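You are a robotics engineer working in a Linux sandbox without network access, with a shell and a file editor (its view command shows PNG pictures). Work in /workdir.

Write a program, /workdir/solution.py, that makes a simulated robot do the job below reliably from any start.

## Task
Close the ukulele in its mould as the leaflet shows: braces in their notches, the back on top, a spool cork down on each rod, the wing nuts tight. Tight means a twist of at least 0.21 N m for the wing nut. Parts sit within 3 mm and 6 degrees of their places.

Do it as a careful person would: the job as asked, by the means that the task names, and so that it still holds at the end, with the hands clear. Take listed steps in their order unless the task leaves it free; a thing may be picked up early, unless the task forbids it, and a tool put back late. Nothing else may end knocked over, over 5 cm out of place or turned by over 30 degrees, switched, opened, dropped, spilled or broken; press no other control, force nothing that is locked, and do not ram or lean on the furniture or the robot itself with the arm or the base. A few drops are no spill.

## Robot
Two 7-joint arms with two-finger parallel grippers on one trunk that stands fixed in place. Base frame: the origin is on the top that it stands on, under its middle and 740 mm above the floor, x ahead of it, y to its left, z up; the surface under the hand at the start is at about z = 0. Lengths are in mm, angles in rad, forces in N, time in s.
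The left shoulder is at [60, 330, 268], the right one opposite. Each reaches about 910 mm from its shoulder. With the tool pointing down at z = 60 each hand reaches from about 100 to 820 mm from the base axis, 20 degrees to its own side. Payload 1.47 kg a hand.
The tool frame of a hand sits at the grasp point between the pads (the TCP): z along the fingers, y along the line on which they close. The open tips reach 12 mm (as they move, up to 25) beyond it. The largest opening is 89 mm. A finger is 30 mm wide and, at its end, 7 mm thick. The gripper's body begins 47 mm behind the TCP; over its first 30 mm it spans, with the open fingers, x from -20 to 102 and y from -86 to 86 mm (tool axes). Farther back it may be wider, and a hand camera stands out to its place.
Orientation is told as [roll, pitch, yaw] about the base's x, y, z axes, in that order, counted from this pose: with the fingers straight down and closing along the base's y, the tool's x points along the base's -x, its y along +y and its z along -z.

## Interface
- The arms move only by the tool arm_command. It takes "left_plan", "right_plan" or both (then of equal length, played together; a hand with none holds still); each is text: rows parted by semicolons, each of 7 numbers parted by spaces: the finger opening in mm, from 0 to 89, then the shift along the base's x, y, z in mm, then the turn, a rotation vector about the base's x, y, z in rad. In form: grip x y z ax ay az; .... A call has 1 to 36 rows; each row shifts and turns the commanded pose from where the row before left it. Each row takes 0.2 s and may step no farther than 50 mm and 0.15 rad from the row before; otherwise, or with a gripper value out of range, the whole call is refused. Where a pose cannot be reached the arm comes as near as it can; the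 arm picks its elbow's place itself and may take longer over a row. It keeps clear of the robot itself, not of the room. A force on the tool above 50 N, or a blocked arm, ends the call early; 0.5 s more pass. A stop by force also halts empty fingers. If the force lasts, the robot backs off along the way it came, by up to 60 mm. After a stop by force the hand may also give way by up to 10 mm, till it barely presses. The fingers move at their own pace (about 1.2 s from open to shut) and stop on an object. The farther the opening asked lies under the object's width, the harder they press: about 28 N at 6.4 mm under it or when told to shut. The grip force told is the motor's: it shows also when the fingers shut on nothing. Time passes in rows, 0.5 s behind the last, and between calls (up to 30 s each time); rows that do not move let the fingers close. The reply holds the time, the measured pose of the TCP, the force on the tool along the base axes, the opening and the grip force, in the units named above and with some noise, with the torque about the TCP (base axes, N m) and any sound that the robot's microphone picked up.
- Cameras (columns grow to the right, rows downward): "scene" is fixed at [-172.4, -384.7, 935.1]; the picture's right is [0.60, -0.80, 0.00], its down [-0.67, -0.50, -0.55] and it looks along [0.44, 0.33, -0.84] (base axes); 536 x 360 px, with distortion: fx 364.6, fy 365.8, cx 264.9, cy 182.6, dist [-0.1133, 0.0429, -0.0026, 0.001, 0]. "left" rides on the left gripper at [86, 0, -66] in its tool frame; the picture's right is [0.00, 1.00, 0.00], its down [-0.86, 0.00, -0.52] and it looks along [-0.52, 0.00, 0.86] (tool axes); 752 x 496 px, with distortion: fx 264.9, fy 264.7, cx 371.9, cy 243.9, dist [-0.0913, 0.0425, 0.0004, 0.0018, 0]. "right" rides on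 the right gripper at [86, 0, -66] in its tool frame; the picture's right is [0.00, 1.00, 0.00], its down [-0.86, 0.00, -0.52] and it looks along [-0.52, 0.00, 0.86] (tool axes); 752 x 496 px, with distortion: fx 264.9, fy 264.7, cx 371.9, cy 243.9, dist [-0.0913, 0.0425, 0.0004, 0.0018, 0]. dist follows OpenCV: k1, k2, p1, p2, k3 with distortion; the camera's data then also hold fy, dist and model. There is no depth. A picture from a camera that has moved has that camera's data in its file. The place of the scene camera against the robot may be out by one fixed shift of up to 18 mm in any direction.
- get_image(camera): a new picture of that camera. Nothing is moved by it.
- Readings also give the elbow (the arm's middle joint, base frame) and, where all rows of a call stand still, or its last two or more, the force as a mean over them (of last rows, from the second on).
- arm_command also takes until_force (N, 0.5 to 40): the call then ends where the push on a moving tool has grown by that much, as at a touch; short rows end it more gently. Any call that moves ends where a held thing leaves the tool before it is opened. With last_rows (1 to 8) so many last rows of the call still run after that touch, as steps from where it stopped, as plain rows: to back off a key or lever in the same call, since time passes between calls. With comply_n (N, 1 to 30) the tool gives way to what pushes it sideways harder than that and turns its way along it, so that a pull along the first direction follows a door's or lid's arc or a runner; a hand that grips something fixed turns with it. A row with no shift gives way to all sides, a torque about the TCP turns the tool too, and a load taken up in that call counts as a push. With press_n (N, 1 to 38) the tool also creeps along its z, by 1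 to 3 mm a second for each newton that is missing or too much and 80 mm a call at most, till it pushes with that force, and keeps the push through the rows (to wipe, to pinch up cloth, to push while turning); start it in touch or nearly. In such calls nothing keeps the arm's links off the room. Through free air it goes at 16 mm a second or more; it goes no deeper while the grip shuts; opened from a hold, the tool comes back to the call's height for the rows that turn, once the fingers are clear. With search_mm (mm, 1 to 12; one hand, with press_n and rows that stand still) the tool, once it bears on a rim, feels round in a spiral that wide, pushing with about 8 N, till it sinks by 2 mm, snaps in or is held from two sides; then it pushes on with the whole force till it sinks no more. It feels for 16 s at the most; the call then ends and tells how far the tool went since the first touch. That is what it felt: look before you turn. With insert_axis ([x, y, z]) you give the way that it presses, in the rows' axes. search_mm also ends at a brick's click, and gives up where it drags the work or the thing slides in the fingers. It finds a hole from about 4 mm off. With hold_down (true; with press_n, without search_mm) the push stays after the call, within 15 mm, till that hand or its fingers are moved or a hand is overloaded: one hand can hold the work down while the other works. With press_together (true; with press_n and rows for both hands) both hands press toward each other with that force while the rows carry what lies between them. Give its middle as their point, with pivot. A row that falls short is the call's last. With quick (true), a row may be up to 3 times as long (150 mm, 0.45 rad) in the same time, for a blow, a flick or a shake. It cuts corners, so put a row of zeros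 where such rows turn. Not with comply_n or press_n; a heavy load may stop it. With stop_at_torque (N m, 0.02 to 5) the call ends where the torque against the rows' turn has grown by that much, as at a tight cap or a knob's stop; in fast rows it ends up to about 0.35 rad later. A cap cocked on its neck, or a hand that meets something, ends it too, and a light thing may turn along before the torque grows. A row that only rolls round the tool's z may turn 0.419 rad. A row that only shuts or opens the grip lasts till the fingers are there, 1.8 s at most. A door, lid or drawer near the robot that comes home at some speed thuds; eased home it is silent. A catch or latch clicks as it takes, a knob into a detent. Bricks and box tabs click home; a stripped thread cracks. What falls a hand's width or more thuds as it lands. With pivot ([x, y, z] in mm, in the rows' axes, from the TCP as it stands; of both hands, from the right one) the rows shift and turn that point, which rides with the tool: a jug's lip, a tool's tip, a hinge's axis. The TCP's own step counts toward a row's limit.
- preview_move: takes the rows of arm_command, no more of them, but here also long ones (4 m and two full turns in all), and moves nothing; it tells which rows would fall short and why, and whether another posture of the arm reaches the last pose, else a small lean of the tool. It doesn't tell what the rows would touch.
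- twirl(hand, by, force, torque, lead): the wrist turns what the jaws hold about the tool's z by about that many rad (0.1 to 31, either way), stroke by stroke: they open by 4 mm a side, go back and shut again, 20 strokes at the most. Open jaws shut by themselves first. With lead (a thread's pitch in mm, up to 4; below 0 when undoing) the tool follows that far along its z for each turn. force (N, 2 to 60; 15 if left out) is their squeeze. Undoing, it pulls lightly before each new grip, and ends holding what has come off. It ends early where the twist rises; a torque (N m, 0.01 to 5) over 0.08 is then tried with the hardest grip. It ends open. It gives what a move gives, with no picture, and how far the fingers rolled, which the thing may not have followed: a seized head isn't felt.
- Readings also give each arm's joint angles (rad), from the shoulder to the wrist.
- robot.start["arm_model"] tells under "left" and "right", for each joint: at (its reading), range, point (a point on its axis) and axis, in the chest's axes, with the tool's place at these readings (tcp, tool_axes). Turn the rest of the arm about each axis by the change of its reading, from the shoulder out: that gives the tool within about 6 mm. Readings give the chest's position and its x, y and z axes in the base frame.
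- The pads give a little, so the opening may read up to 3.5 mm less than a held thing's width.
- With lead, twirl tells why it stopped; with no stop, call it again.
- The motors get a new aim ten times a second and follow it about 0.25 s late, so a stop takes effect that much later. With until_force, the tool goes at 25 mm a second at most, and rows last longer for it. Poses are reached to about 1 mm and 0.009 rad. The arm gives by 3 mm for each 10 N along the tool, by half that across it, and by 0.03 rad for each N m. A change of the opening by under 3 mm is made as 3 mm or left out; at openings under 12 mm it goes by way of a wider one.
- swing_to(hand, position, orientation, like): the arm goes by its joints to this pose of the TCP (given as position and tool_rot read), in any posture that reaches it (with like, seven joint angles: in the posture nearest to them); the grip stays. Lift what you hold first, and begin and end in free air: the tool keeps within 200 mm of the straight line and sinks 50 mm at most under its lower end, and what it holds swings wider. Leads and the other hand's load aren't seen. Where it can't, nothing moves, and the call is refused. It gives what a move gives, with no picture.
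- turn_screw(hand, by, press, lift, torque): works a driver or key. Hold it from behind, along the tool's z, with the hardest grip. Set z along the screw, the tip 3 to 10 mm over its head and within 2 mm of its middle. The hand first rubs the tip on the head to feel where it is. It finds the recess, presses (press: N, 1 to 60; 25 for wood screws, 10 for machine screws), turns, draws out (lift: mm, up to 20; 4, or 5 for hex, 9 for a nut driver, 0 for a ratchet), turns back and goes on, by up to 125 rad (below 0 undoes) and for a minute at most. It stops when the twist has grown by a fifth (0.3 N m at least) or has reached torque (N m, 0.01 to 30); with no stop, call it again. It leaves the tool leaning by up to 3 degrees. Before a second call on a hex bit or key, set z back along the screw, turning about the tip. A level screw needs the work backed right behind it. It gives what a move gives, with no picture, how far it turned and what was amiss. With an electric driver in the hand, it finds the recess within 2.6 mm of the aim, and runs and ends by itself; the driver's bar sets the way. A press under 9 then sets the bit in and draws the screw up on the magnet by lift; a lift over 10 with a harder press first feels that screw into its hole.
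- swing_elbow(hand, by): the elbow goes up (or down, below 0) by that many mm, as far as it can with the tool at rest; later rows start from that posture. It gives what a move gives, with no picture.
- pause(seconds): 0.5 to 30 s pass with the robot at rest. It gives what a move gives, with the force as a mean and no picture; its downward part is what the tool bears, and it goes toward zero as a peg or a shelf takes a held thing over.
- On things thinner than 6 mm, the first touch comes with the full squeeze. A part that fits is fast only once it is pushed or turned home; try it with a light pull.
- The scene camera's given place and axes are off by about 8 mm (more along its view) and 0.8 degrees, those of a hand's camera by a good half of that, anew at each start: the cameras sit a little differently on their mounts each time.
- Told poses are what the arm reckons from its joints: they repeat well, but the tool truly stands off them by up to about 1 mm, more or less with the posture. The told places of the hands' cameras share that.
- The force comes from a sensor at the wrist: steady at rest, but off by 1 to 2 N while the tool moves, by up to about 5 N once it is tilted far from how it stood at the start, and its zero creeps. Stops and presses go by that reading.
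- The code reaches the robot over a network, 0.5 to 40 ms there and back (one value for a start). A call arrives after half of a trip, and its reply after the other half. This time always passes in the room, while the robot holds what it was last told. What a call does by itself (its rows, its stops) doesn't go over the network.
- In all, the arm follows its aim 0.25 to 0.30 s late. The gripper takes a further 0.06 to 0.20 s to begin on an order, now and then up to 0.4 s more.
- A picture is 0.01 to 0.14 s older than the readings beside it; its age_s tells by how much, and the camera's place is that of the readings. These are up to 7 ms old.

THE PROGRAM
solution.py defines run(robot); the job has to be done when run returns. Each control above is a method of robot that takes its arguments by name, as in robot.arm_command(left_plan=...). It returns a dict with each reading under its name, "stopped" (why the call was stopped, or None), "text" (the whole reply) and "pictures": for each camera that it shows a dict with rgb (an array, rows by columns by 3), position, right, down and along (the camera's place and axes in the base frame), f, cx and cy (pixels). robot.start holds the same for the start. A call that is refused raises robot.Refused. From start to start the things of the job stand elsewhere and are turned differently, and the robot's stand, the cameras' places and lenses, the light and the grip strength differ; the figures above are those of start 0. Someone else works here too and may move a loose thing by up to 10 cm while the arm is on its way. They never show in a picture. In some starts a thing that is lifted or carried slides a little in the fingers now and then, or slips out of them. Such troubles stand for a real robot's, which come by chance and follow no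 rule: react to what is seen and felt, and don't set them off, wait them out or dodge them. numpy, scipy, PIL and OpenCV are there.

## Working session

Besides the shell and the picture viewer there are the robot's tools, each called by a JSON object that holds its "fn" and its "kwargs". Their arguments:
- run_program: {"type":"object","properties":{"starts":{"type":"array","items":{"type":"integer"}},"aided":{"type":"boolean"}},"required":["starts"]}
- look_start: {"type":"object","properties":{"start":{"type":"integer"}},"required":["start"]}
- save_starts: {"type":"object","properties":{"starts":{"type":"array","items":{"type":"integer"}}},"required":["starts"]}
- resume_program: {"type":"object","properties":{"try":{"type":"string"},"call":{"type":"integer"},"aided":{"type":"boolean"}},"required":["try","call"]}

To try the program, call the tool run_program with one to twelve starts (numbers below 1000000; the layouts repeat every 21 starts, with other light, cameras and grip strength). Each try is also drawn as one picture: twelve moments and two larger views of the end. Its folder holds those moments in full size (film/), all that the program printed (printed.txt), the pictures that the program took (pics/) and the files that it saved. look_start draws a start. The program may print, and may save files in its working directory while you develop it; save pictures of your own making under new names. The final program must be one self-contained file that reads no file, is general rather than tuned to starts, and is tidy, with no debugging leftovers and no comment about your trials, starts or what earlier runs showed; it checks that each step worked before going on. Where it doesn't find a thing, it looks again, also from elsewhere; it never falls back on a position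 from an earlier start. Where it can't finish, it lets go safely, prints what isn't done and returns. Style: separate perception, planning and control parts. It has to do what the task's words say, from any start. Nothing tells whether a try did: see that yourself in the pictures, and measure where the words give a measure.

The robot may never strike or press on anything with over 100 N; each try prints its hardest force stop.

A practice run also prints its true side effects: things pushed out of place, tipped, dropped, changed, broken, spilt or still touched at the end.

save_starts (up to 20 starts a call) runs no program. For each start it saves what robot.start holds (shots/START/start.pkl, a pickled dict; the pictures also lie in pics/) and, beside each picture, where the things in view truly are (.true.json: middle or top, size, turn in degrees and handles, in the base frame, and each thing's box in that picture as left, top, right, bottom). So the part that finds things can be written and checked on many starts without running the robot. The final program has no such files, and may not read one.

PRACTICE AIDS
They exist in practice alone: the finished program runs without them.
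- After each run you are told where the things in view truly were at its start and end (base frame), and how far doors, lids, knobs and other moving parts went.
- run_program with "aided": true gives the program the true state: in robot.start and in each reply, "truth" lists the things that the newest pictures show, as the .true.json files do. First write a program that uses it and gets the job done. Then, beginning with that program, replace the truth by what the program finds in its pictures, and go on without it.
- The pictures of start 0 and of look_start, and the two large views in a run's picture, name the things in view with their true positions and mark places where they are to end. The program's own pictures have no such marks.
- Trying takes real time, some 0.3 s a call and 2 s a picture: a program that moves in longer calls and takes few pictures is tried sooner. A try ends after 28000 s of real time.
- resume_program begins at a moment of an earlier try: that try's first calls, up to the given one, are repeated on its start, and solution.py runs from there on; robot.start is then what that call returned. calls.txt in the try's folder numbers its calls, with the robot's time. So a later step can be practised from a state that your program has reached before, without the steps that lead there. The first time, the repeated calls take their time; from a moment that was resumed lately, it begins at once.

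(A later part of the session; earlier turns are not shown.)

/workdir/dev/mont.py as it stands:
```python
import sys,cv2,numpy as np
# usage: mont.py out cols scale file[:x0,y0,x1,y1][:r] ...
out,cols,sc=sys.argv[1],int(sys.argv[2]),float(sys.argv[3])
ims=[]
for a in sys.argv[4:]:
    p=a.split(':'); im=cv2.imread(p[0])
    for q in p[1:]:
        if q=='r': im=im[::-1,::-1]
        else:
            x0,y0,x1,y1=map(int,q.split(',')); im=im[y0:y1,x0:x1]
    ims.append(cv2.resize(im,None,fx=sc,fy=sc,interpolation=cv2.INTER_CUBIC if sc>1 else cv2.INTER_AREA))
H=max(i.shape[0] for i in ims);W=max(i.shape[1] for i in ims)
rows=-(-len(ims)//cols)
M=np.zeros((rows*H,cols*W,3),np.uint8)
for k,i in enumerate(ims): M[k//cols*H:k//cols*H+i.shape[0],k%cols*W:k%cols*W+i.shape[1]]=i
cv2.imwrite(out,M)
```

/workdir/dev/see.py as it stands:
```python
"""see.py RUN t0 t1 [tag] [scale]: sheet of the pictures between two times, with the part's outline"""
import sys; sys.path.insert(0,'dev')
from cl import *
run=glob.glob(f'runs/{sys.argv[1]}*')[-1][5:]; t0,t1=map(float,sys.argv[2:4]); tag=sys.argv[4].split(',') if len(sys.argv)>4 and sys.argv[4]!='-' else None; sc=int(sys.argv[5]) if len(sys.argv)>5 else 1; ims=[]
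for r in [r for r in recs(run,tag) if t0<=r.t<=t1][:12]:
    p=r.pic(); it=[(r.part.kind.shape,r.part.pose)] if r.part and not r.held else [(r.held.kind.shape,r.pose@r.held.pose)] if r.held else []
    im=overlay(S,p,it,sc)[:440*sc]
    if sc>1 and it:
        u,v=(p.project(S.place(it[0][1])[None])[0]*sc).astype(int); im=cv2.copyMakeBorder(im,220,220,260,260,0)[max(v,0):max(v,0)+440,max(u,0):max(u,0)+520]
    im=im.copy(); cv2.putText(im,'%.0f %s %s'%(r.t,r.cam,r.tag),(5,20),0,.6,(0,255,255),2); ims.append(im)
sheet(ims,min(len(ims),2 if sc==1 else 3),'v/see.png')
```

View /workdir/v/see.png

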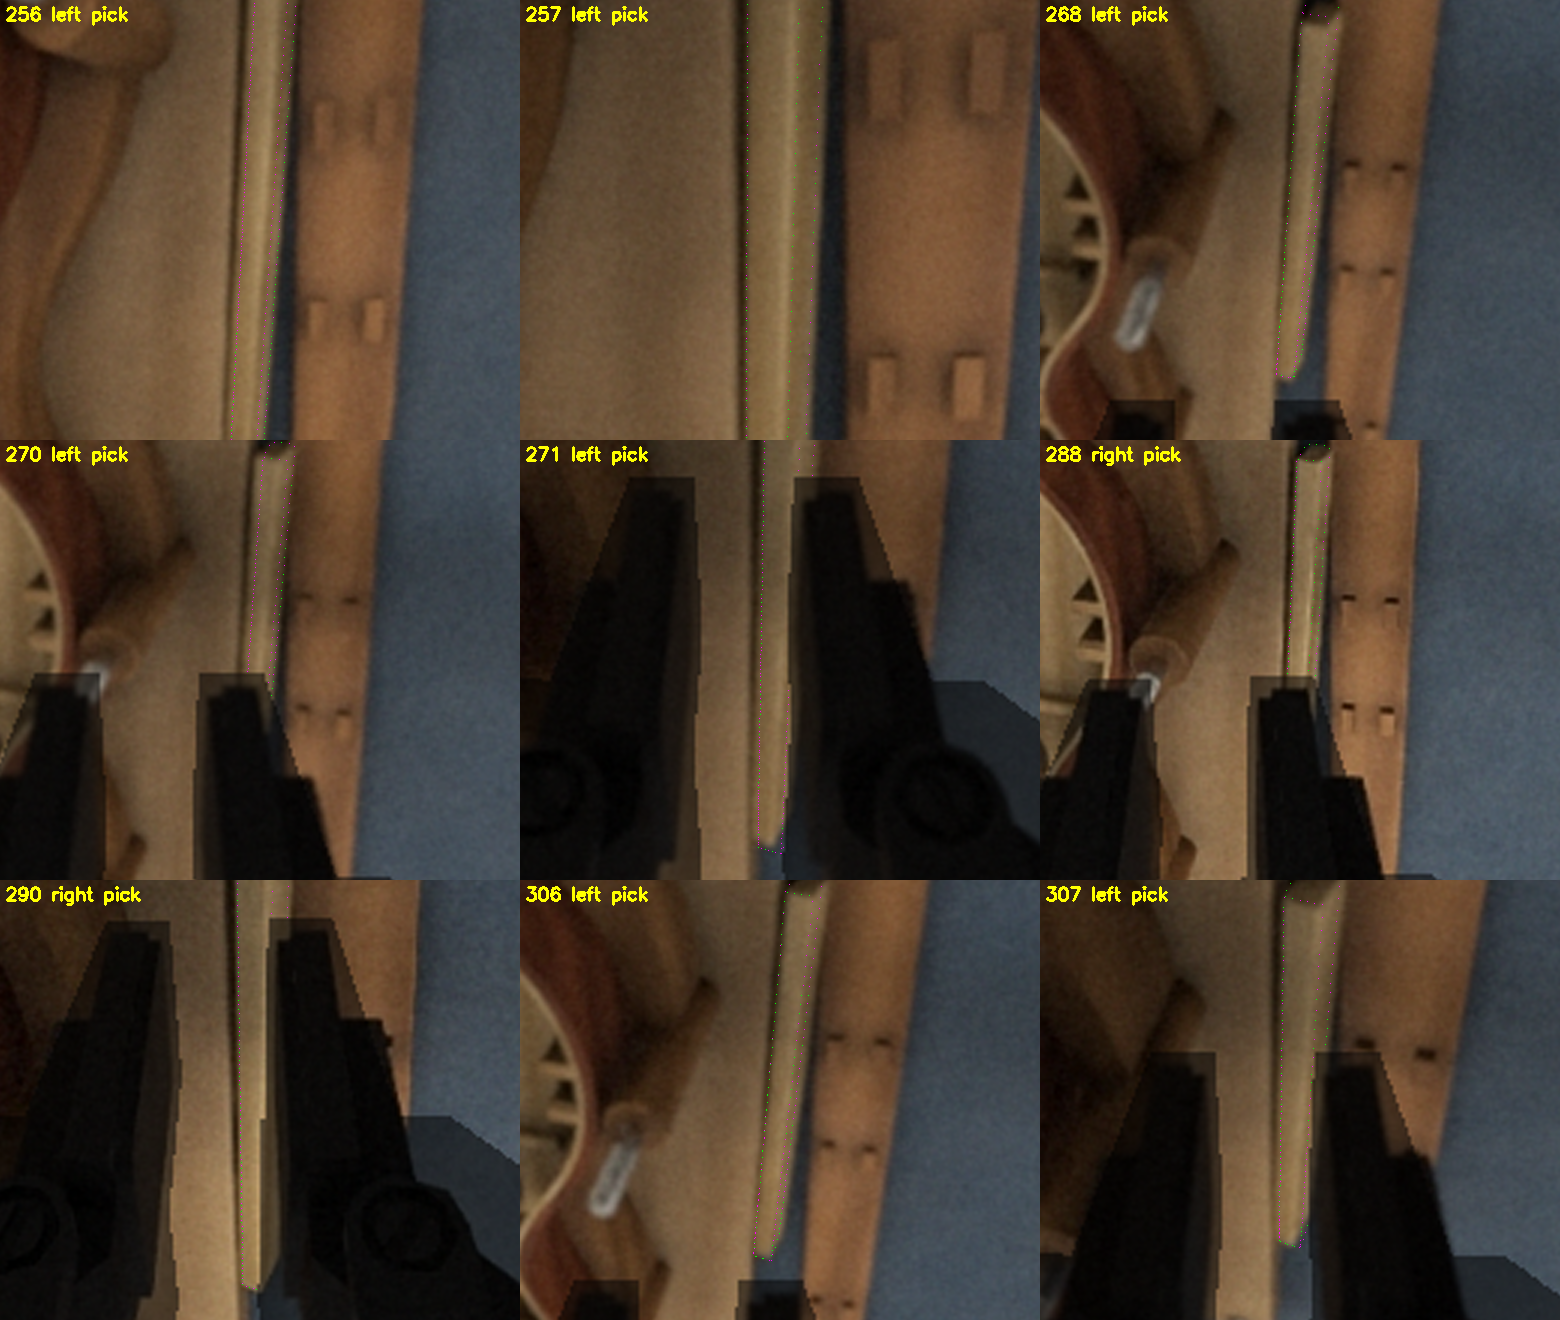

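```bash
cd /workdir; python3 dev/see.py 017_start46 195 202 pick 3; cp v/see.png v/a.png;  python3 dev/see.py 017_start48 150 156 pick 1; cp v/see.png v/b.png; python3 dev/see.py 017_start47 190 200 pick 1; cp v/see.png v/c.png; python3 dev/mont.py v/m.png 1 1 v/a.png v/b.png v/c.png; python3 dev/lg.py 017_start48 145 160; python3 dev/lg.py 017_start48 195 228;  python3 dev/lg.py 017_start47 190 230
```

```text
148.8 r arm 1 g24 d[0. 0. 0.] a0.00  -> [263.6  38.5 207.7] y-3.14 o23.8 F[0.2 0.1 0. ] Tz-0.01 
150.4 l swi  -> [388.8 139.6 397.6] y2.62 o88.9 F[ 0.1  0.4 -0.1] Tz0.00 
152.5 r swi  -> [196.8 315.7 120. ] y1.77 o23.8 F[0.2 0.  0.7] Tz0.00 
   look pick 67
153.6 r arm 2 g24 d[  0.2   0.5 -48.2] a-0.00  -> [196.7 315.9  71.6] y1.77 o23.8 F[ 0.3 -0.3  0.3] Tz0.00 
   look pick 69
155.3 r arm 9 g24 d[ -0.9  -0.1 -42.2] a0.00 until=4 -> [196.2 315.9  54.7] y1.77 o23.8 F[0.4 0.1 0. ] Tz0.00 
155   !! Trying again: something is in the way at the short brace
158.2 r arm 7 g24 d[ 0.  0. 60.] a0.00 until=15 -> [196.4 315.7 115.7] y1.77 o23.8 F[0.3 0.2 0.2] Tz0.00 
158 snap1 middle brace0 [ 260 -182] l c1.2 seat
195.1 r swi  -> [137.7  12.1 120.7] y2.14 o23.8 F[ 0.1 -0.1  0.2] Tz-0.01 
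197.0 r swi  -> [196.6 315.6 119.5] y1.77 o23.8 F[ 0.4 -0.3  0.1] Tz0.00 
   look pick 95
198.1 r arm 2 g24 d[  0.7   0.  -47.8] a-0.00  -> [197.4 315.5  71.8] y1.77 o23.8 F[0.5 0.2 0.4] Tz0.01 
   look pick 97
199.8 r arm 9 g24 d[ -1.   -0.2 -42.1] a0.00 until=4 -> [196.4 315.9  55.8] y1.77 o23.8 F[ 0.2 -0.1  0. ] Tz0.00 
200   !! Trying again: something is in the way at the short brace
202.1 r arm 5 g24 d[ 0.  0. 45.] a0.00 until=15 -> [196.2 315.9 100.9] y1.77 o23.8 F[0.5 0.  0.1] Tz0.00 
202 snap3 short brace0 [196 327] r c6.9 seat
208.6 l swi  -> [189.8 138.2 621.6] y1.79 o24.1 F[-0.8 -0.1  0.5] Tz0.06 
214.0 l swi  -> [ 41.5 260.7 407. ] y1.42 o24.1 F[ 0.2 -0.1 -0.3] Tz0.00 
102 swing_to REFUSED it found no way there; nothing moved
215.1 l swi  -> [ -8.4 177.1 432.1] y1.31 o24.1 F[-0.1  0.1 -0.6] Tz-0.01 
104 swing_to REFUSED it found no way there; nothing moved
216.0 l swi  -> [-20.4 170.2 409.3] y1.21 o24.1 F[-0.2  0.4  0. ] Tz-0.02 
106 swing_to REFUSED it found no way there; nothing moved
216.8 r swi  -> [197.3 314.8 119.2] y1.77 o23.8 F[ 0.4 -0.5 -0.1] Tz0.01 
   look pick 108
218.0 r arm 2 g24 d[  0.9   0.1 -47.9] a-0.00  -> [197.6 315.8  72.1] y1.76 o23.8 F[-0.1 -0.4  0.4] Tz-0.01 
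   look pick 110
219.7 r arm 9 g24 d[ -0.5  -0.2 -41.8] a0.00 until=4 -> [197.2 315.7  52.5] y1.76 o23.8 F[ 0.1 -0.2  0.1] Tz0.00 
220   !! Trying again: something is in the way at the short brace
222.6 r arm 7 g24 d[ 0.  0. 60.] a0.00 until=15 -> [197.4 315.3 112.9] y1.76 o23.8 F[ 0.1 -0.1  0.3] Tz0.00 
223 snap4 short brace0 [196 327] r c8.5 seat
224.4 r swi  -> [197.4 316.  119.9] y1.76 o23.8 F[ 0.2 -0.1  0. ] Tz0.00 
   look pick 114
225.5 r arm 2 g24 d[ -0.4   0.6 -48.2] a0.00  -> [197.7 315.5  71.8] y1.76 o23.8 F[0.3 0.1 0.8] Tz0.01 
   look pick 116
227.2 r arm 9 g24 d[ -1.   -0.4 -42.1] a0.00 until=4 -> [197.3 315.4  55.3] y1.77 o23.8 F[ 0.3 -0.3  0.4] Tz0.00 
227   !! Trying again: something is in the way at the short brace
190.7 l arm 4 g24 d[ 0.9  0.3 90.6] a0.00  -> [357.7 362.9 173.7] y-3.14 o24.0 F[0.2 0.6 0.2] Tz0.00 
   look insert 98
191 snap2 middle brace0 [312 162] l c5.1 seat
193.0 l swi  -> [359.1 210.2 170.1] y1.66 o24.0 F[-0.2  0.4 -0.3] Tz0.00 
195.4 l swi  -> [299.6 164.6 117.6] y-0.09 o24.0 F[-0.3  0.8 -0.2] Tz0.01 
   look pick 101
196.4 l arm 2 g24 d[ -0.2  -2.  -48.8] a0.00  -> [299.6 162.6  69.7] y-0.08 o24.0 F[-0.6  0.5 -0.3] Tz0.00 
   look pick 103
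199.2 l arm 9 g24 d[ -0.2  -0.7 -43. ] a-0.00 until=4 -> [299.8 161.1  31.6] y-0.09 o24.0 F[-0.4  0.4  0.7] Tz0.01  the force on the tool changed by as much as was asked; the 
199   !! Trying again: something is in the way at the middle brace
202.8 l arm 8 g24 d[ 0.4 -0.7 74.9] a0.00 until=15 -> [300.2 161.  107.2] y-0.09 o24.0 F[-0.2  0.4 -0.1] Tz0.00 
203 snap3 middle brace0 [312 162] l c4.0 seat
207.3 l swi  -> [299.6 161.4 116.3] y3.05 o24.0 F[-0.2  0.7 -0.3] Tz0.00 
   look pick 107
208.4 l arm 2 g24 d[ -1.5   1.9 -48. ] a-0.00  -> [298.1 164.3  68.4] y3.05 o24.0 F[-0.4  0.8 -0.6] Tz0.00 
   look pick 109
211.1 l arm 9 g24 d[ -0.4  -0.2 -41.8] a0.00 until=4 -> [297.8 163.3  33.5] y3.05 o24.0 F[-0.6  0.3  1. ] Tz0.01  the force on the tool changed by as much as was asked; the 
211   !! Trying again: something is in the way at the middle brace
214.7 l arm 8 g24 d[ 0.3 -0.2 74.9] a0.00 until=15 -> [297.1 163.9 108.6] y3.05 o24.0 F[-0.3  0.5 -0.2] Tz0.00 
215 snap4 middle brace0 [310 162] l c5.9 seat
216.2 l arm 1 g16 d[0. 0. 0.] a0.00  -> [297.2 163.9 108.5] y3.05 o16.0 F[-0.4  0.6 -0.2] Tz0.00 
217.0 l swi  -> [309.6 162.4 117.4] y3.05 o16.0 F[-0.1  0.5 -0.3] Tz0.01 
   look pick 114
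218.0 l arm 2 g16 d[  0.5  -0.3 -48.7] a0.00  -> [309.5 162.   69.2] y3.05 o16.0 F[-0.2  0.7 -0.1] Tz-0.01 
   look pick 116
220.5 l arm 9 g16 d[ -0.    0.6 -42. ] a-0.00 until=4 -> [309.9 162.6  27.2] y3.05 o16.0 F[ 0.1 -0.4  0.2] Tz0.01 
221.9 l arm 1 g0 d[0. 0. 0.] a0.00  -> [309.8 162.7  27.2] y3.05 o6.8 F[-0.4  0.5 -0.1] Tz0.01 
223.3 l arm 4 g0 d[ 0.  0. 90.] a0.00  -> [309.3 163.9 116.6] y3.05 o6.8 F[-0.2  0.4 -0.4] Tz0.01 
   look pick 120
225.5 l swi  -> [445.6 279.3 241.4] y-3.09 o6.8 F[ 0.   0.6 -0.6] Tz-0.02 
227.5 l swi  -> [359.6 414.7 174.9] y-3.14 o6.8 F[-0.4  0.4 -0.4] Tz0.00 
228.4 l arm 2 g0 d[  0.6  -0.2 -52.5] a0.00  -> [359.8 415.  122.1] y-3.14 o6.8 F[-0.2  0.7 -0.5] Tz0.00 
   look come_over_seat 124
```

View /workdir/v/m.png

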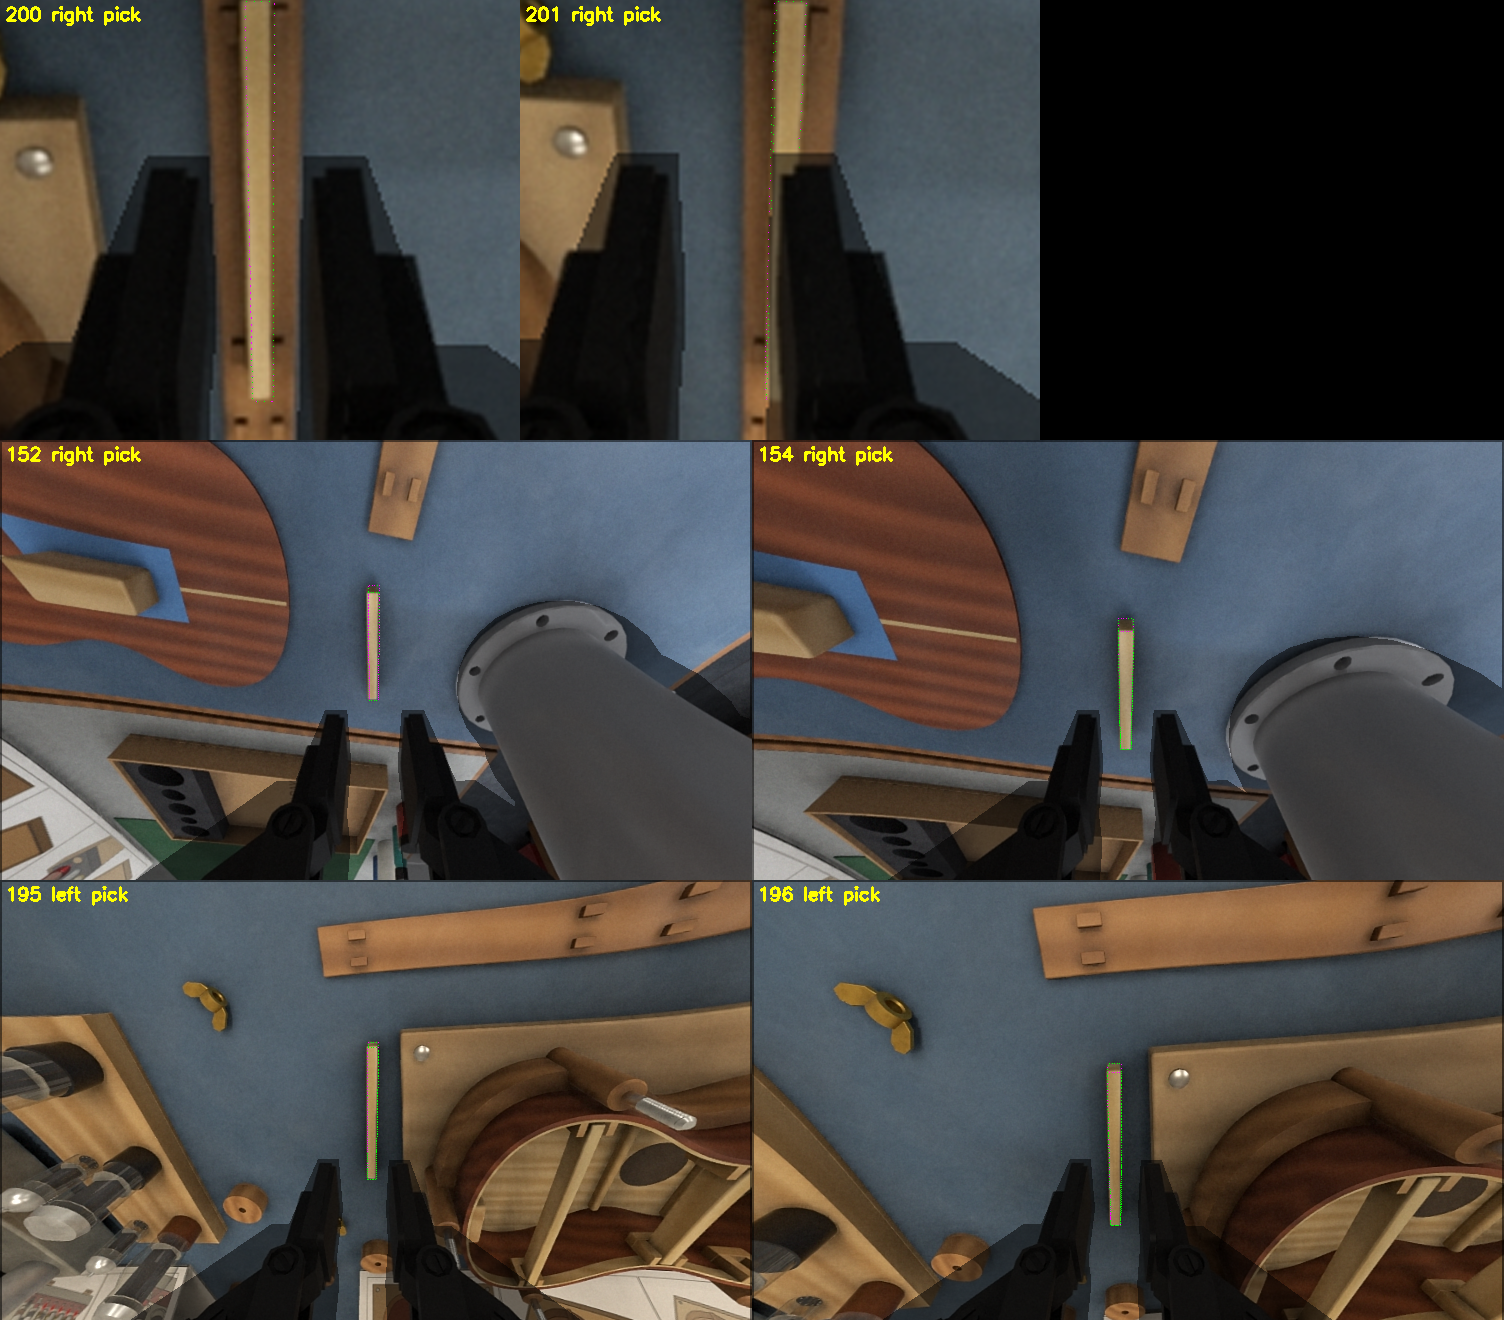

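```bash
cd /workdir && wc -l src/*.py && ls runs | tail -30
```

```text
   128 src/10_head.py
   126 src/20_robot.py
   144 src/30_things.py
    17 src/35_grid.py
   202 src/40_picture.py
   213 src/50_find.py
    32 src/52_check.py
   111 src/55_bench.py
   133 src/60_space.py
    43 src/62_views.py
   119 src/64_grasps.py
   216 src/66_moves.py
   137 src/70_hand.py
   237 src/75_rig.py
   237 src/77_handling.py
   114 src/80_job.py
  2209 total
013_start29
013_start30
013_start34
013_start35
013_start36
013_start37
013_start38
013_start39
013_start40
013_start41
013_start42
014_start24
014_start25
014_start35
014_start42
015_start24
015_start25
015_start35
015_start42
016_start35
017_start43
017_start44
017_start45
017_start46
017_start47
017_start48
017_start49
017_start50
017_start51
017_start52
```

```bash
cd /workdir && cat src/10_head.py src/20_robot.py src/30_things.py
```

```text
"""Close the ukulele in its mould: braces, back, clamp spools, wing nuts.

Lengths are in mm and angles in rad. A pose is a 4 x 4 matrix in the robot's base frame.
The file has five parts: geometry, models, perception, planning and control.
"""
import copy
import functools
import itertools
import math
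from dataclasses import dataclass, field, replace

import cv2
import numpy as np
from scipy.interpolate import CubicSpline
from scipy.ndimage import gaussian_filter1d
from scipy.sparse.csgraph import dijkstra
from scipy.spatial.transform import Rotation

# ======================================================================================
# Geometry
# ======================================================================================

X, Y, Z = np.eye(3)
POINTING_DOWN = np.diag([-1.0, 1.0, -1.0, 1.0])


def dot(a, b):
    return (a * b).sum(-1)


def norm(v):
    return np.linalg.norm(v, axis=-1)


def unit(v):
    return v / np.maximum(norm(v), 1e-9)[..., None]


def wrap(angle, period=2 * math.pi):
    return (angle + period / 2) % period - period / 2


def spin(axis, angle):
    """Rotation matrices about one unit axis, for an array of angles."""
    x, y, z = axis
    k = np.array([[0, -z, y], [z, 0, -x], [-y, x, 0.0]])
    angle = np.asarray(angle, float)[..., None, None]
    return np.eye(3) + np.sin(angle) * k + (1 - np.cos(angle)) * (k @ k)


def rotate(R, v):
    return (R @ np.asarray(v, float)[..., None])[..., 0]


def transposed(R):
    return np.swapaxes(R, -1, -2)


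def angle_about(axis, a, b):
    """The turn about the axis that brings a toward b."""
    return np.arctan2(dot(np.cross(a, b), axis), dot(a, b) - dot(a, axis) * dot(b, axis))


def triad(a, b):
    """Axes with the first one along a and the second one toward b."""
    a, c = unit(a), unit(np.cross(a, b))
    return np.stack([a, np.cross(c, a), c], -1)


def pose(position=(0, 0, 0), R=np.eye(3)):
    T = np.eye(4)
    T[:3, :3], T[:3, 3] = R, position
    return T


def shift(x=0.0, y=0.0, z=0.0):
    return pose((x, y, z))


def turn(axis, angle):
    return pose(R=spin(axis, angle))


def twist(values):
    """The pose for a shift and a rotation vector."""
    return pose(values[:3], cv2.Rodrigues(np.array(values[3:], float))[0])


def inverse(T):
    return pose(-T[:3, :3].T @ T[:3, 3], T[:3, :3].T)


def carry(T, points):
    return np.asarray(points, float) @ T[:3, :3].T + T[:3, 3]


def place(T):
    return T[:3, 3]


def heading(T):
    return math.atan2(T[1, 0], T[0, 0])


def difference(A, B):
    """The shift and the rotation vector, in base axes, that lead from pose A to pose B."""
    return place(B) - place(A), Rotation.from_matrix(B[:3, :3] @ A[:3, :3].T).as_rotvec()


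def is_like(A, B, distance, angle):
    offset, rotation = difference(A, B)
    return norm(offset) < distance and norm(rotation) < angle


def tool_pose(position, yaw=0.0, pitch=0.0, roll=0.0):
    """The tool pointing down, then rolled, pitched (camera upward) and turned."""
    return pose(position) @ turn(Z, yaw) @ turn(Y, pitch) @ turn(X, roll) @ POINTING_DOWN


def circle(radius, z=0.0, count=24):
    a = np.arange(count) * 2 * math.pi / count
    return np.stack([radius * np.cos(a), radius * np.sin(a), np.full(count, float(z))], -1)


def corners(xs, ys, zs):
    return np.array(list(itertools.product(xs, ys, zs)), float)


# ======================================================================================
# Models: the robot
# ======================================================================================

# Balls that cover the right arm with all joints at zero: link, place from the shoulder, radius.
ARM_BALLS = np.array([
    (0, 0, 0, -250, 62), (0, 0, 0, -205, 56), (0, 0, 0, -160, 52), (0, 0, 0, -110, 52),
    (1, 0, 0, -55, 52), (1, 0, 0, 0, 55), (1, 0, 45, 0, 52),
    (2, 0, 85, 0, 50), (2, 0, 85, 55, 45), (2, 0, 60, 105, 45), (2, 0, 10, 145, 48),
    (3, 0, 0, 200, 48), (3, 20, 0, 250, 48), (3, 52, 0, 293, 50), (3, 52, -40, 293, 48),
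    (4, 52, -75, 293, 45), (4, 15, -75, 340, 42), (4, -20, -45, 385, 42), (4, -25, 0, 425, 45),
    (5, -25, 0, 480, 42), (5, -25, -20, 530, 42), (5, -25, -55, 580, 36), (5, -25, -60, 635, 40),
    (6, -25, 0, 635, 42), (6, -65, 0, 635, 42), (6, -101, 0, 635, 44), (6, -101, 0, 690, 40)], float)
FIXED_BALLS = 6
CAMERA_POST = np.array([(0, 0, z, 48) for z in range(20, 120, 30)]
                       + [(0, 0, z, 36) for z in range(140, 900, 35)], float)
CAMERA_IN_TOOL = shift(86.4, 0, -66.2) @ turn(Y, -0.543) @ turn(Z, math.pi / 2)
FULLY_OPEN = 88.0
BLADE = 6.0  # the balls up to this radius are those of the fingers' blades


def finger_reach(opening):
    """How far the finger tips stand beyond the TCP: they swing on parallel links."""
    return 12 + math.sqrt(55 ** 2 - (35.465 - (88.9 - opening) / 2) ** 2) - 42.04


def finger_box(opening, side):
    """The corners of one finger's blade in the tool frame."""
    tip, inner = finger_reach(opening), opening / 2
    return np.vstack([corners((-15, 15), (inner, inner + 7), (tip,)),
                      corners((-15, 15), (inner, inner + 12), (tip - 42,))]) * (1, side, 1)


@functools.lru_cache(200)
def tool_balls(opening):
    """Balls (x, y, z, radius) that cover the gripper and its camera, in the tool frame."""
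    tip, inner = finger_reach(opening), opening / 2
    half = [(x, inner + y, tip, 0) for x in (-15, -5, 5, 15) for y in (0, 7)]
    half += [(x, inner + r, tip - back, r) for x in (-11, 0, 11) for back, r in ((11, 4.5), (23, 5.5), (35, 6))]
    half += [(0, inner + 10, tip - 50, 17), (0, inner + 24, tip - 60, 12), (0, inner + 37, tip - 70, 12)]
    half += [(x, y, -57, 14) for x in (-15, 15) for y in (13, 38)]
    half += [(0, 24, -80, 33), (0, 18, -110, 38), (0, 8, -140, 41), (-44, 6, -92, 17), (-44, 6, -112, 17),
             (87, 8, -73, 20), (96, 8, -82, 20)]
    half = np.array(half, float)
    return np.vstack([half, half * (1, -1, 1, 1), [(0, 0, -175, 39), (58, 0, -108, 16)]])


OPEN_TOOL = tool_balls(FULLY_OPEN)


def carry_balls(T, balls):
    return np.c_[carry(T, balls[:, :3]), balls[:, 3]]


class Arm:
    """Forward and inverse kinematics of one arm, and the balls that cover it."""

    def __init__(self, model, chest, mirrored):
        self.limits = np.array(model['range'])
        self.limits[5, 0] = 0.05  # the wrist is never flipped
        self.axes = unit(rotate(chest[:3, :3], model['axis']))
        self.points = carry(chest, model['point'])
        links = self.links(-np.array(model['at']))
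        self.tool = links[7] @ chest @ pose(model['tcp'], np.array(model['tool_axes']).T)
        self.axes = rotate(links[1:, :3, :3], self.axes)
        self.points = rotate(links[1:, :3, :3], self.points) + links[1:, :3, 3]
        self.roll_sign = np.sign(self.axes[6] @ self.tool[:3, 2])
        self.ball_links = ARM_BALLS[:, 0].astype(int)
        self.ball_places = ARM_BALLS[:, 1:4] * (1, -1 if mirrored else 1, 1) + self.points[0]

    def links(self, q):
        """How the foot and the seven links are displaced at the joint angles q."""
        q = np.asarray(q, float)
        T = np.tile(np.eye(4), q.shape[:-1] + (8, 1, 1))
        for j in range(7):
            R = spin(self.axes[j], q[..., j])
            T[..., j + 1, :3, :3], T[..., j + 1, :3, 3] = R, self.points[j] - rotate(R, self.points[j])
            T[..., j + 1, :, :] = T[..., j, :, :] @ T[..., j + 1, :, :]
        return T

    def forward(self, q):
        return self.links(q)[..., 7, :, :] @ self.tool

    def balls(self, q):
        """The middles of the arm's balls and the tool's pose at the joint angles q."""
        links = self.links(q)
        T = links[..., self.ball_links, :, :]
        return rotate(T[..., :3, :3], self.ball_places) + T[..., :3, 3], links[..., 7, :, :] @ self.tool

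    def all_balls(self, q, on_tool):
        middles, T = self.balls(q)
        return np.vstack([np.c_[middles, ARM_BALLS[:, 4]], carry_balls(T, on_tool)])

    def postures(self, T, step=0.04, margin=0.13):
        """All joint angles that reach the pose T, in closed form for each angle of the last joint."""
        ax, pt = self.axes, self.points
        q7 = np.arange(self.limits[6, 0] + margin, self.limits[6, 1] - margin, step)
        last = T @ inverse(self.tool)
        R7 = last[:3, :3]
        R6 = R7 @ spin(ax[6], -q7)
        reach = carry(last, pt[6]) + R6 @ (pt[4] - pt[6]) - pt[0]
        upper, fore = pt[0] - pt[3], pt[4] - pt[3]
        bend = (upper @ upper + fore @ fore - dot(reach, reach)) / (2 * norm(upper) * norm(fore))
        found = []
        with np.errstate(invalid='ignore', divide='ignore'):
            q4 = (angle_about(ax[3], fore, upper) - np.arccos(bend) + 1.0) % (2 * math.pi) - 1.0
            R4 = spin(ax[3], q4)
            reach0, forearm0, wrist, a = R4 @ fore - upper, R4 @ ax[4], R6 @ ax[5], unit(reach)
            along, slant = dot(unit(reach0), forearm0), dot(a, wrist)
            b = unit(wrist - slant[:, None] * a)
            across = -along * slant / np.sqrt(1 - slant ** 2)
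            rest = np.sqrt(1 - along ** 2 - across ** 2)
            for side in (1, -1):
                forearm = along[:, None] * a + across[:, None] * b + side * rest[:, None] * np.cross(a, b)
                R3 = triad(reach, forearm) @ transposed(triad(reach0, forearm0))
                q5 = angle_about(ax[4], ax[5], rotate(transposed(R3 @ R4), wrist))
                q6 = angle_about(ax[5], ax[6], rotate(transposed(R3 @ R4 @ spin(ax[4], q5)), R7 @ ax[6]))
                for lean in (1, -1):
                    q2 = lean * np.arccos(np.clip(dot(R3 @ ax[2], ax[2]), -1, 1))
                    q1 = angle_about(ax[0], spin(ax[1], q2) @ ax[2], R3 @ ax[2])
                    q3 = angle_about(ax[2], ax[1], rotate(transposed(spin(ax[0], q1) @ spin(ax[1], q2)), R3 @ ax[1]))
                    found.append(np.stack([q1, q2, q3, q4, q5, q6, q7], -1))
            q = np.concatenate(found)
            return q[((q > self.limits[:, 0] + margin) & (q < self.limits[:, 1] - margin)).all(1)]


# ======================================================================================
# Models: the mould and the parts
# ======================================================================================

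# Weights on the logarithms of red, green and blue.
WARM = np.array([1.0, 0.0, -1.0])
YELLOW = np.array([-0.7, 2.8, -2.1])
OLIVE = np.array([-1.6, 4.0, -2.4])
RED = np.array([2.0, -2.0, 0.0])
BRIGHT = np.array([0.0, 1.0, 0.0])


@dataclass
class Shape:
    """What a thing shows: convex solids, and closed flat lines (clockwise from above), each with
    the tint in which its inside stands out. Covers are solids that only hide the others."""
    solids: list
    tint: np.ndarray
    lines: list = field(default_factory=list)
    covers: list = field(default_factory=list)


def fingers(opening):
    """The ends of the fingers in the tool frame, with the rest of them as covers."""
    end = np.vstack([corners((-15.7, 15.7), (0.7, 6.9), (-1.9, -18)), corners((-13.8, 13.8), (0.15,), (-1, -22))])
    rest = corners((-20, 20), (-4, 14), (-19, -40))
    end, rest = ([(solid + (0, opening / 2, finger_reach(opening))) * (1, side, 1) for side in (1, -1)]
                 for solid in (end, rest))
    return Shape(end, -BRIGHT, covers=rest)


def body_line(outward, z):
    """The ukulele's outline, so far outside its lining; y points to the neck."""
    degrees = [0, 12, 22, 30, 38, 46, 54, 62, 70, 78, 88, 100, 112, 122, 132, 142, 154, 166, 180]
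    radii = [116.8, 117.1, 115.6, 109.3, 95.7, 75.6, 59.7, 52.4, 49.2, 48.4, 50.1, 56.7, 72.0, 88.7, 102.7,
             112.7, 117.1, 117.1, 116.8]
    a = np.arange(-180, 180, 3.0)
    radius = CubicSpline(degrees, radii, bc_type='clamped')(abs(a))
    line = np.stack([radius * np.sin(np.radians(a)), radius * np.cos(np.radians(a)), np.full(len(a), z)], -1)
    return line + outward * np.cross(Z, unit(np.roll(line, -1, 0) - np.roll(line, 1, 0)))


def cylinder(radius, low, high):
    return np.vstack([circle(radius, low), circle(radius, high)])


def wing(side):
    profile = [(6.5, 1.8), (10.7, 3.3), (16.3, 10), (16.3, 15), (12.8, 16.8), (8.8, 15), (5.5, 8.5)]
    return np.array([(side * x, y, z) for x, z in profile for y in (-1.3, 1.3)])


BOARD_TOP, BODY_FLOOR, RIM, ROD_TIP = 14.0, 16.0, 69.5, 97.0
BOARD = corners((-112, 112), (-155, 155), (0, BOARD_TOP))
RODS = np.array([(72.3, 78.3), (-72.3, 78.3), (90.7, -55.3), (-90.7, -55.3), (0, -131.2)])
MOULD_FITTINGS = ([(circle(8) + (*rod, 0), RIM) for rod in RODS] + [(circle(4) + (*rod, 0), ROD_TIP) for rod in RODS]
                  + [(np.array([(-18, a, 0), (-18, b, 0), (18, b, 0), (18, a, 0)]), RIM) for a, b in ((100, 116), (-116, -106))])
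MOULD = Shape([BOARD], WARM,
              [(body_line(0, RIM), BRIGHT), (circle(22, 16)[::-1] + (0, 41, 0), -BRIGHT)],
              [np.vstack([body_line(3, BOARD_TOP), body_line(3, RIM)])])
LEAFLET_GROUND, LEAFLET_SLOPE = corners((112, 300), (-265, 265), (0,)), 1.9


@dataclass(eq=False)
class Kind:
    """A kind of part. Its colour is given against the mat's, as ranges of warmth, green and light.
    Its rests are the poses in which it can lie on a flat top, the upright one first, each with
    how much better it has to fit a picture than the others to be believed."""
    name: str
    shape: Shape
    colour: tuple
    rests: list
    doubts: tuple = (0,)
    count: int = 1

    @property
    def points(self):
        return np.vstack(self.shape.solids + self.shape.covers + [line for line, _ in self.shape.lines])

    @property
    def length(self):
        return np.ptp(self.points[:, 0])


def brace(name, length):
    face = np.array([(-1, -1), (-1, 1), (1, 1), (1, -1)]) * (length / 2, 1)
    faces = [carry(turn(X, k * math.pi / 2), np.c_[face * (1, wide), np.full(4, high)])
             for k, (wide, high) in enumerate([(3.5, 6.5), (6.5, 3.5)] * 2)]
    shape = Shape([corners((-length / 2, length / 2), (-3.5, 3.5), (-6.5, 6.5))], OLIVE, [(f, BRIGHT) for f in faces])
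    return Kind(name, shape, ((0.4, 0.9), (0.0, 0.13), (0.36, 2)),
                [shift(z=6.5), shift(z=3.5) @ turn(X, math.pi / 2)], (0, 0.03))


HANDLE = corners((-11, 11), (-33.5, 16.5), (2.5, 27))
BRACES = [brace('long brace', 149), brace('middle brace', 113), brace('short brace', 87)]
BACK = Kind('back', Shape([], WARM, [(body_line(4, 2.5), RED)], [HANDLE]),
            ((0.6, 1.5), (-0.3, -0.06), (-1, 0.5)), [shift()])
SPOOL = Kind('spool', Shape([cylinder(19, -9, 9)], WARM, [(circle(3.6, 9)[::-1], -BRIGHT), (circle(3.6, -9), -BRIGHT)]),
             ((0.78, 1.4), (-0.05, 0.11), (-0.7, 0.7)),
             [shift(z=9), shift(z=18.5) @ turn(X, math.pi / 2)], (0, 0.1), 5)
NUT = Kind('wing nut', Shape([cylinder(6.5, 0, 8.3), wing(1), wing(-1)], (WARM + YELLOW) / 2),
           ((0.55, 2), (0.11, 0.6), (-1, 2)), [shift(), shift(0, 8.5, 6.5) @ turn(X, math.pi / 2)], (0.03, 0), 5)
BRACE_REST = Kind('brace rest', Shape([corners((-207.5, 207.5), (-13, 13), (0, 4))], WARM, [],
                                      [corners((-190, 190), (-10.5, 10.5), (4, 8))]),
                  ((0.7, 1.4), (-0.06, 0.1), (-0.3, 0.7)), [shift()])


@dataclass(eq=False)
class Part:
    """A part that was seen: where, in which of its rests, and how surely (0 to 1)."""
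    kind: Kind
    pose: np.ndarray
    rest: int = 0
    belief: float = 0.0

    @property
    def points(self):
        return carry(self.pose, self.kind.points)

    @property
    def spot(self):
        """The frame on the top under it, with x along the part's own x."""
        return self.pose @ inverse(self.kind.rests[self.rest])


@dataclass(eq=False)
class Seat:
    """Where a part belongs, in the mould's frame; the turns that it may have there; and how far
    above that place it begins to enter."""
    kind: Kind
    pose: np.ndarray
    yaws: np.ndarray
    entry: float
    part: Part = None
    done: bool = False


def seats_by_step():
    any_yaw = np.radians(range(0, 360, 30))
    return [[Seat(kind, shift(0, y, 63.5), np.radians((0, 180)), 13) for kind, y in zip(BRACES, (-59.7, 74.6, 21.6))],
            [Seat(BACK, shift(z=70.3), np.zeros(1), 27)],
            [Seat(SPOOL, shift(*rod, 82), any_yaw, 24) for rod in RODS],
            [Seat(NUT, shift(*rod, ROD_TIP), any_yaw, 0) for rod in RODS]]
```

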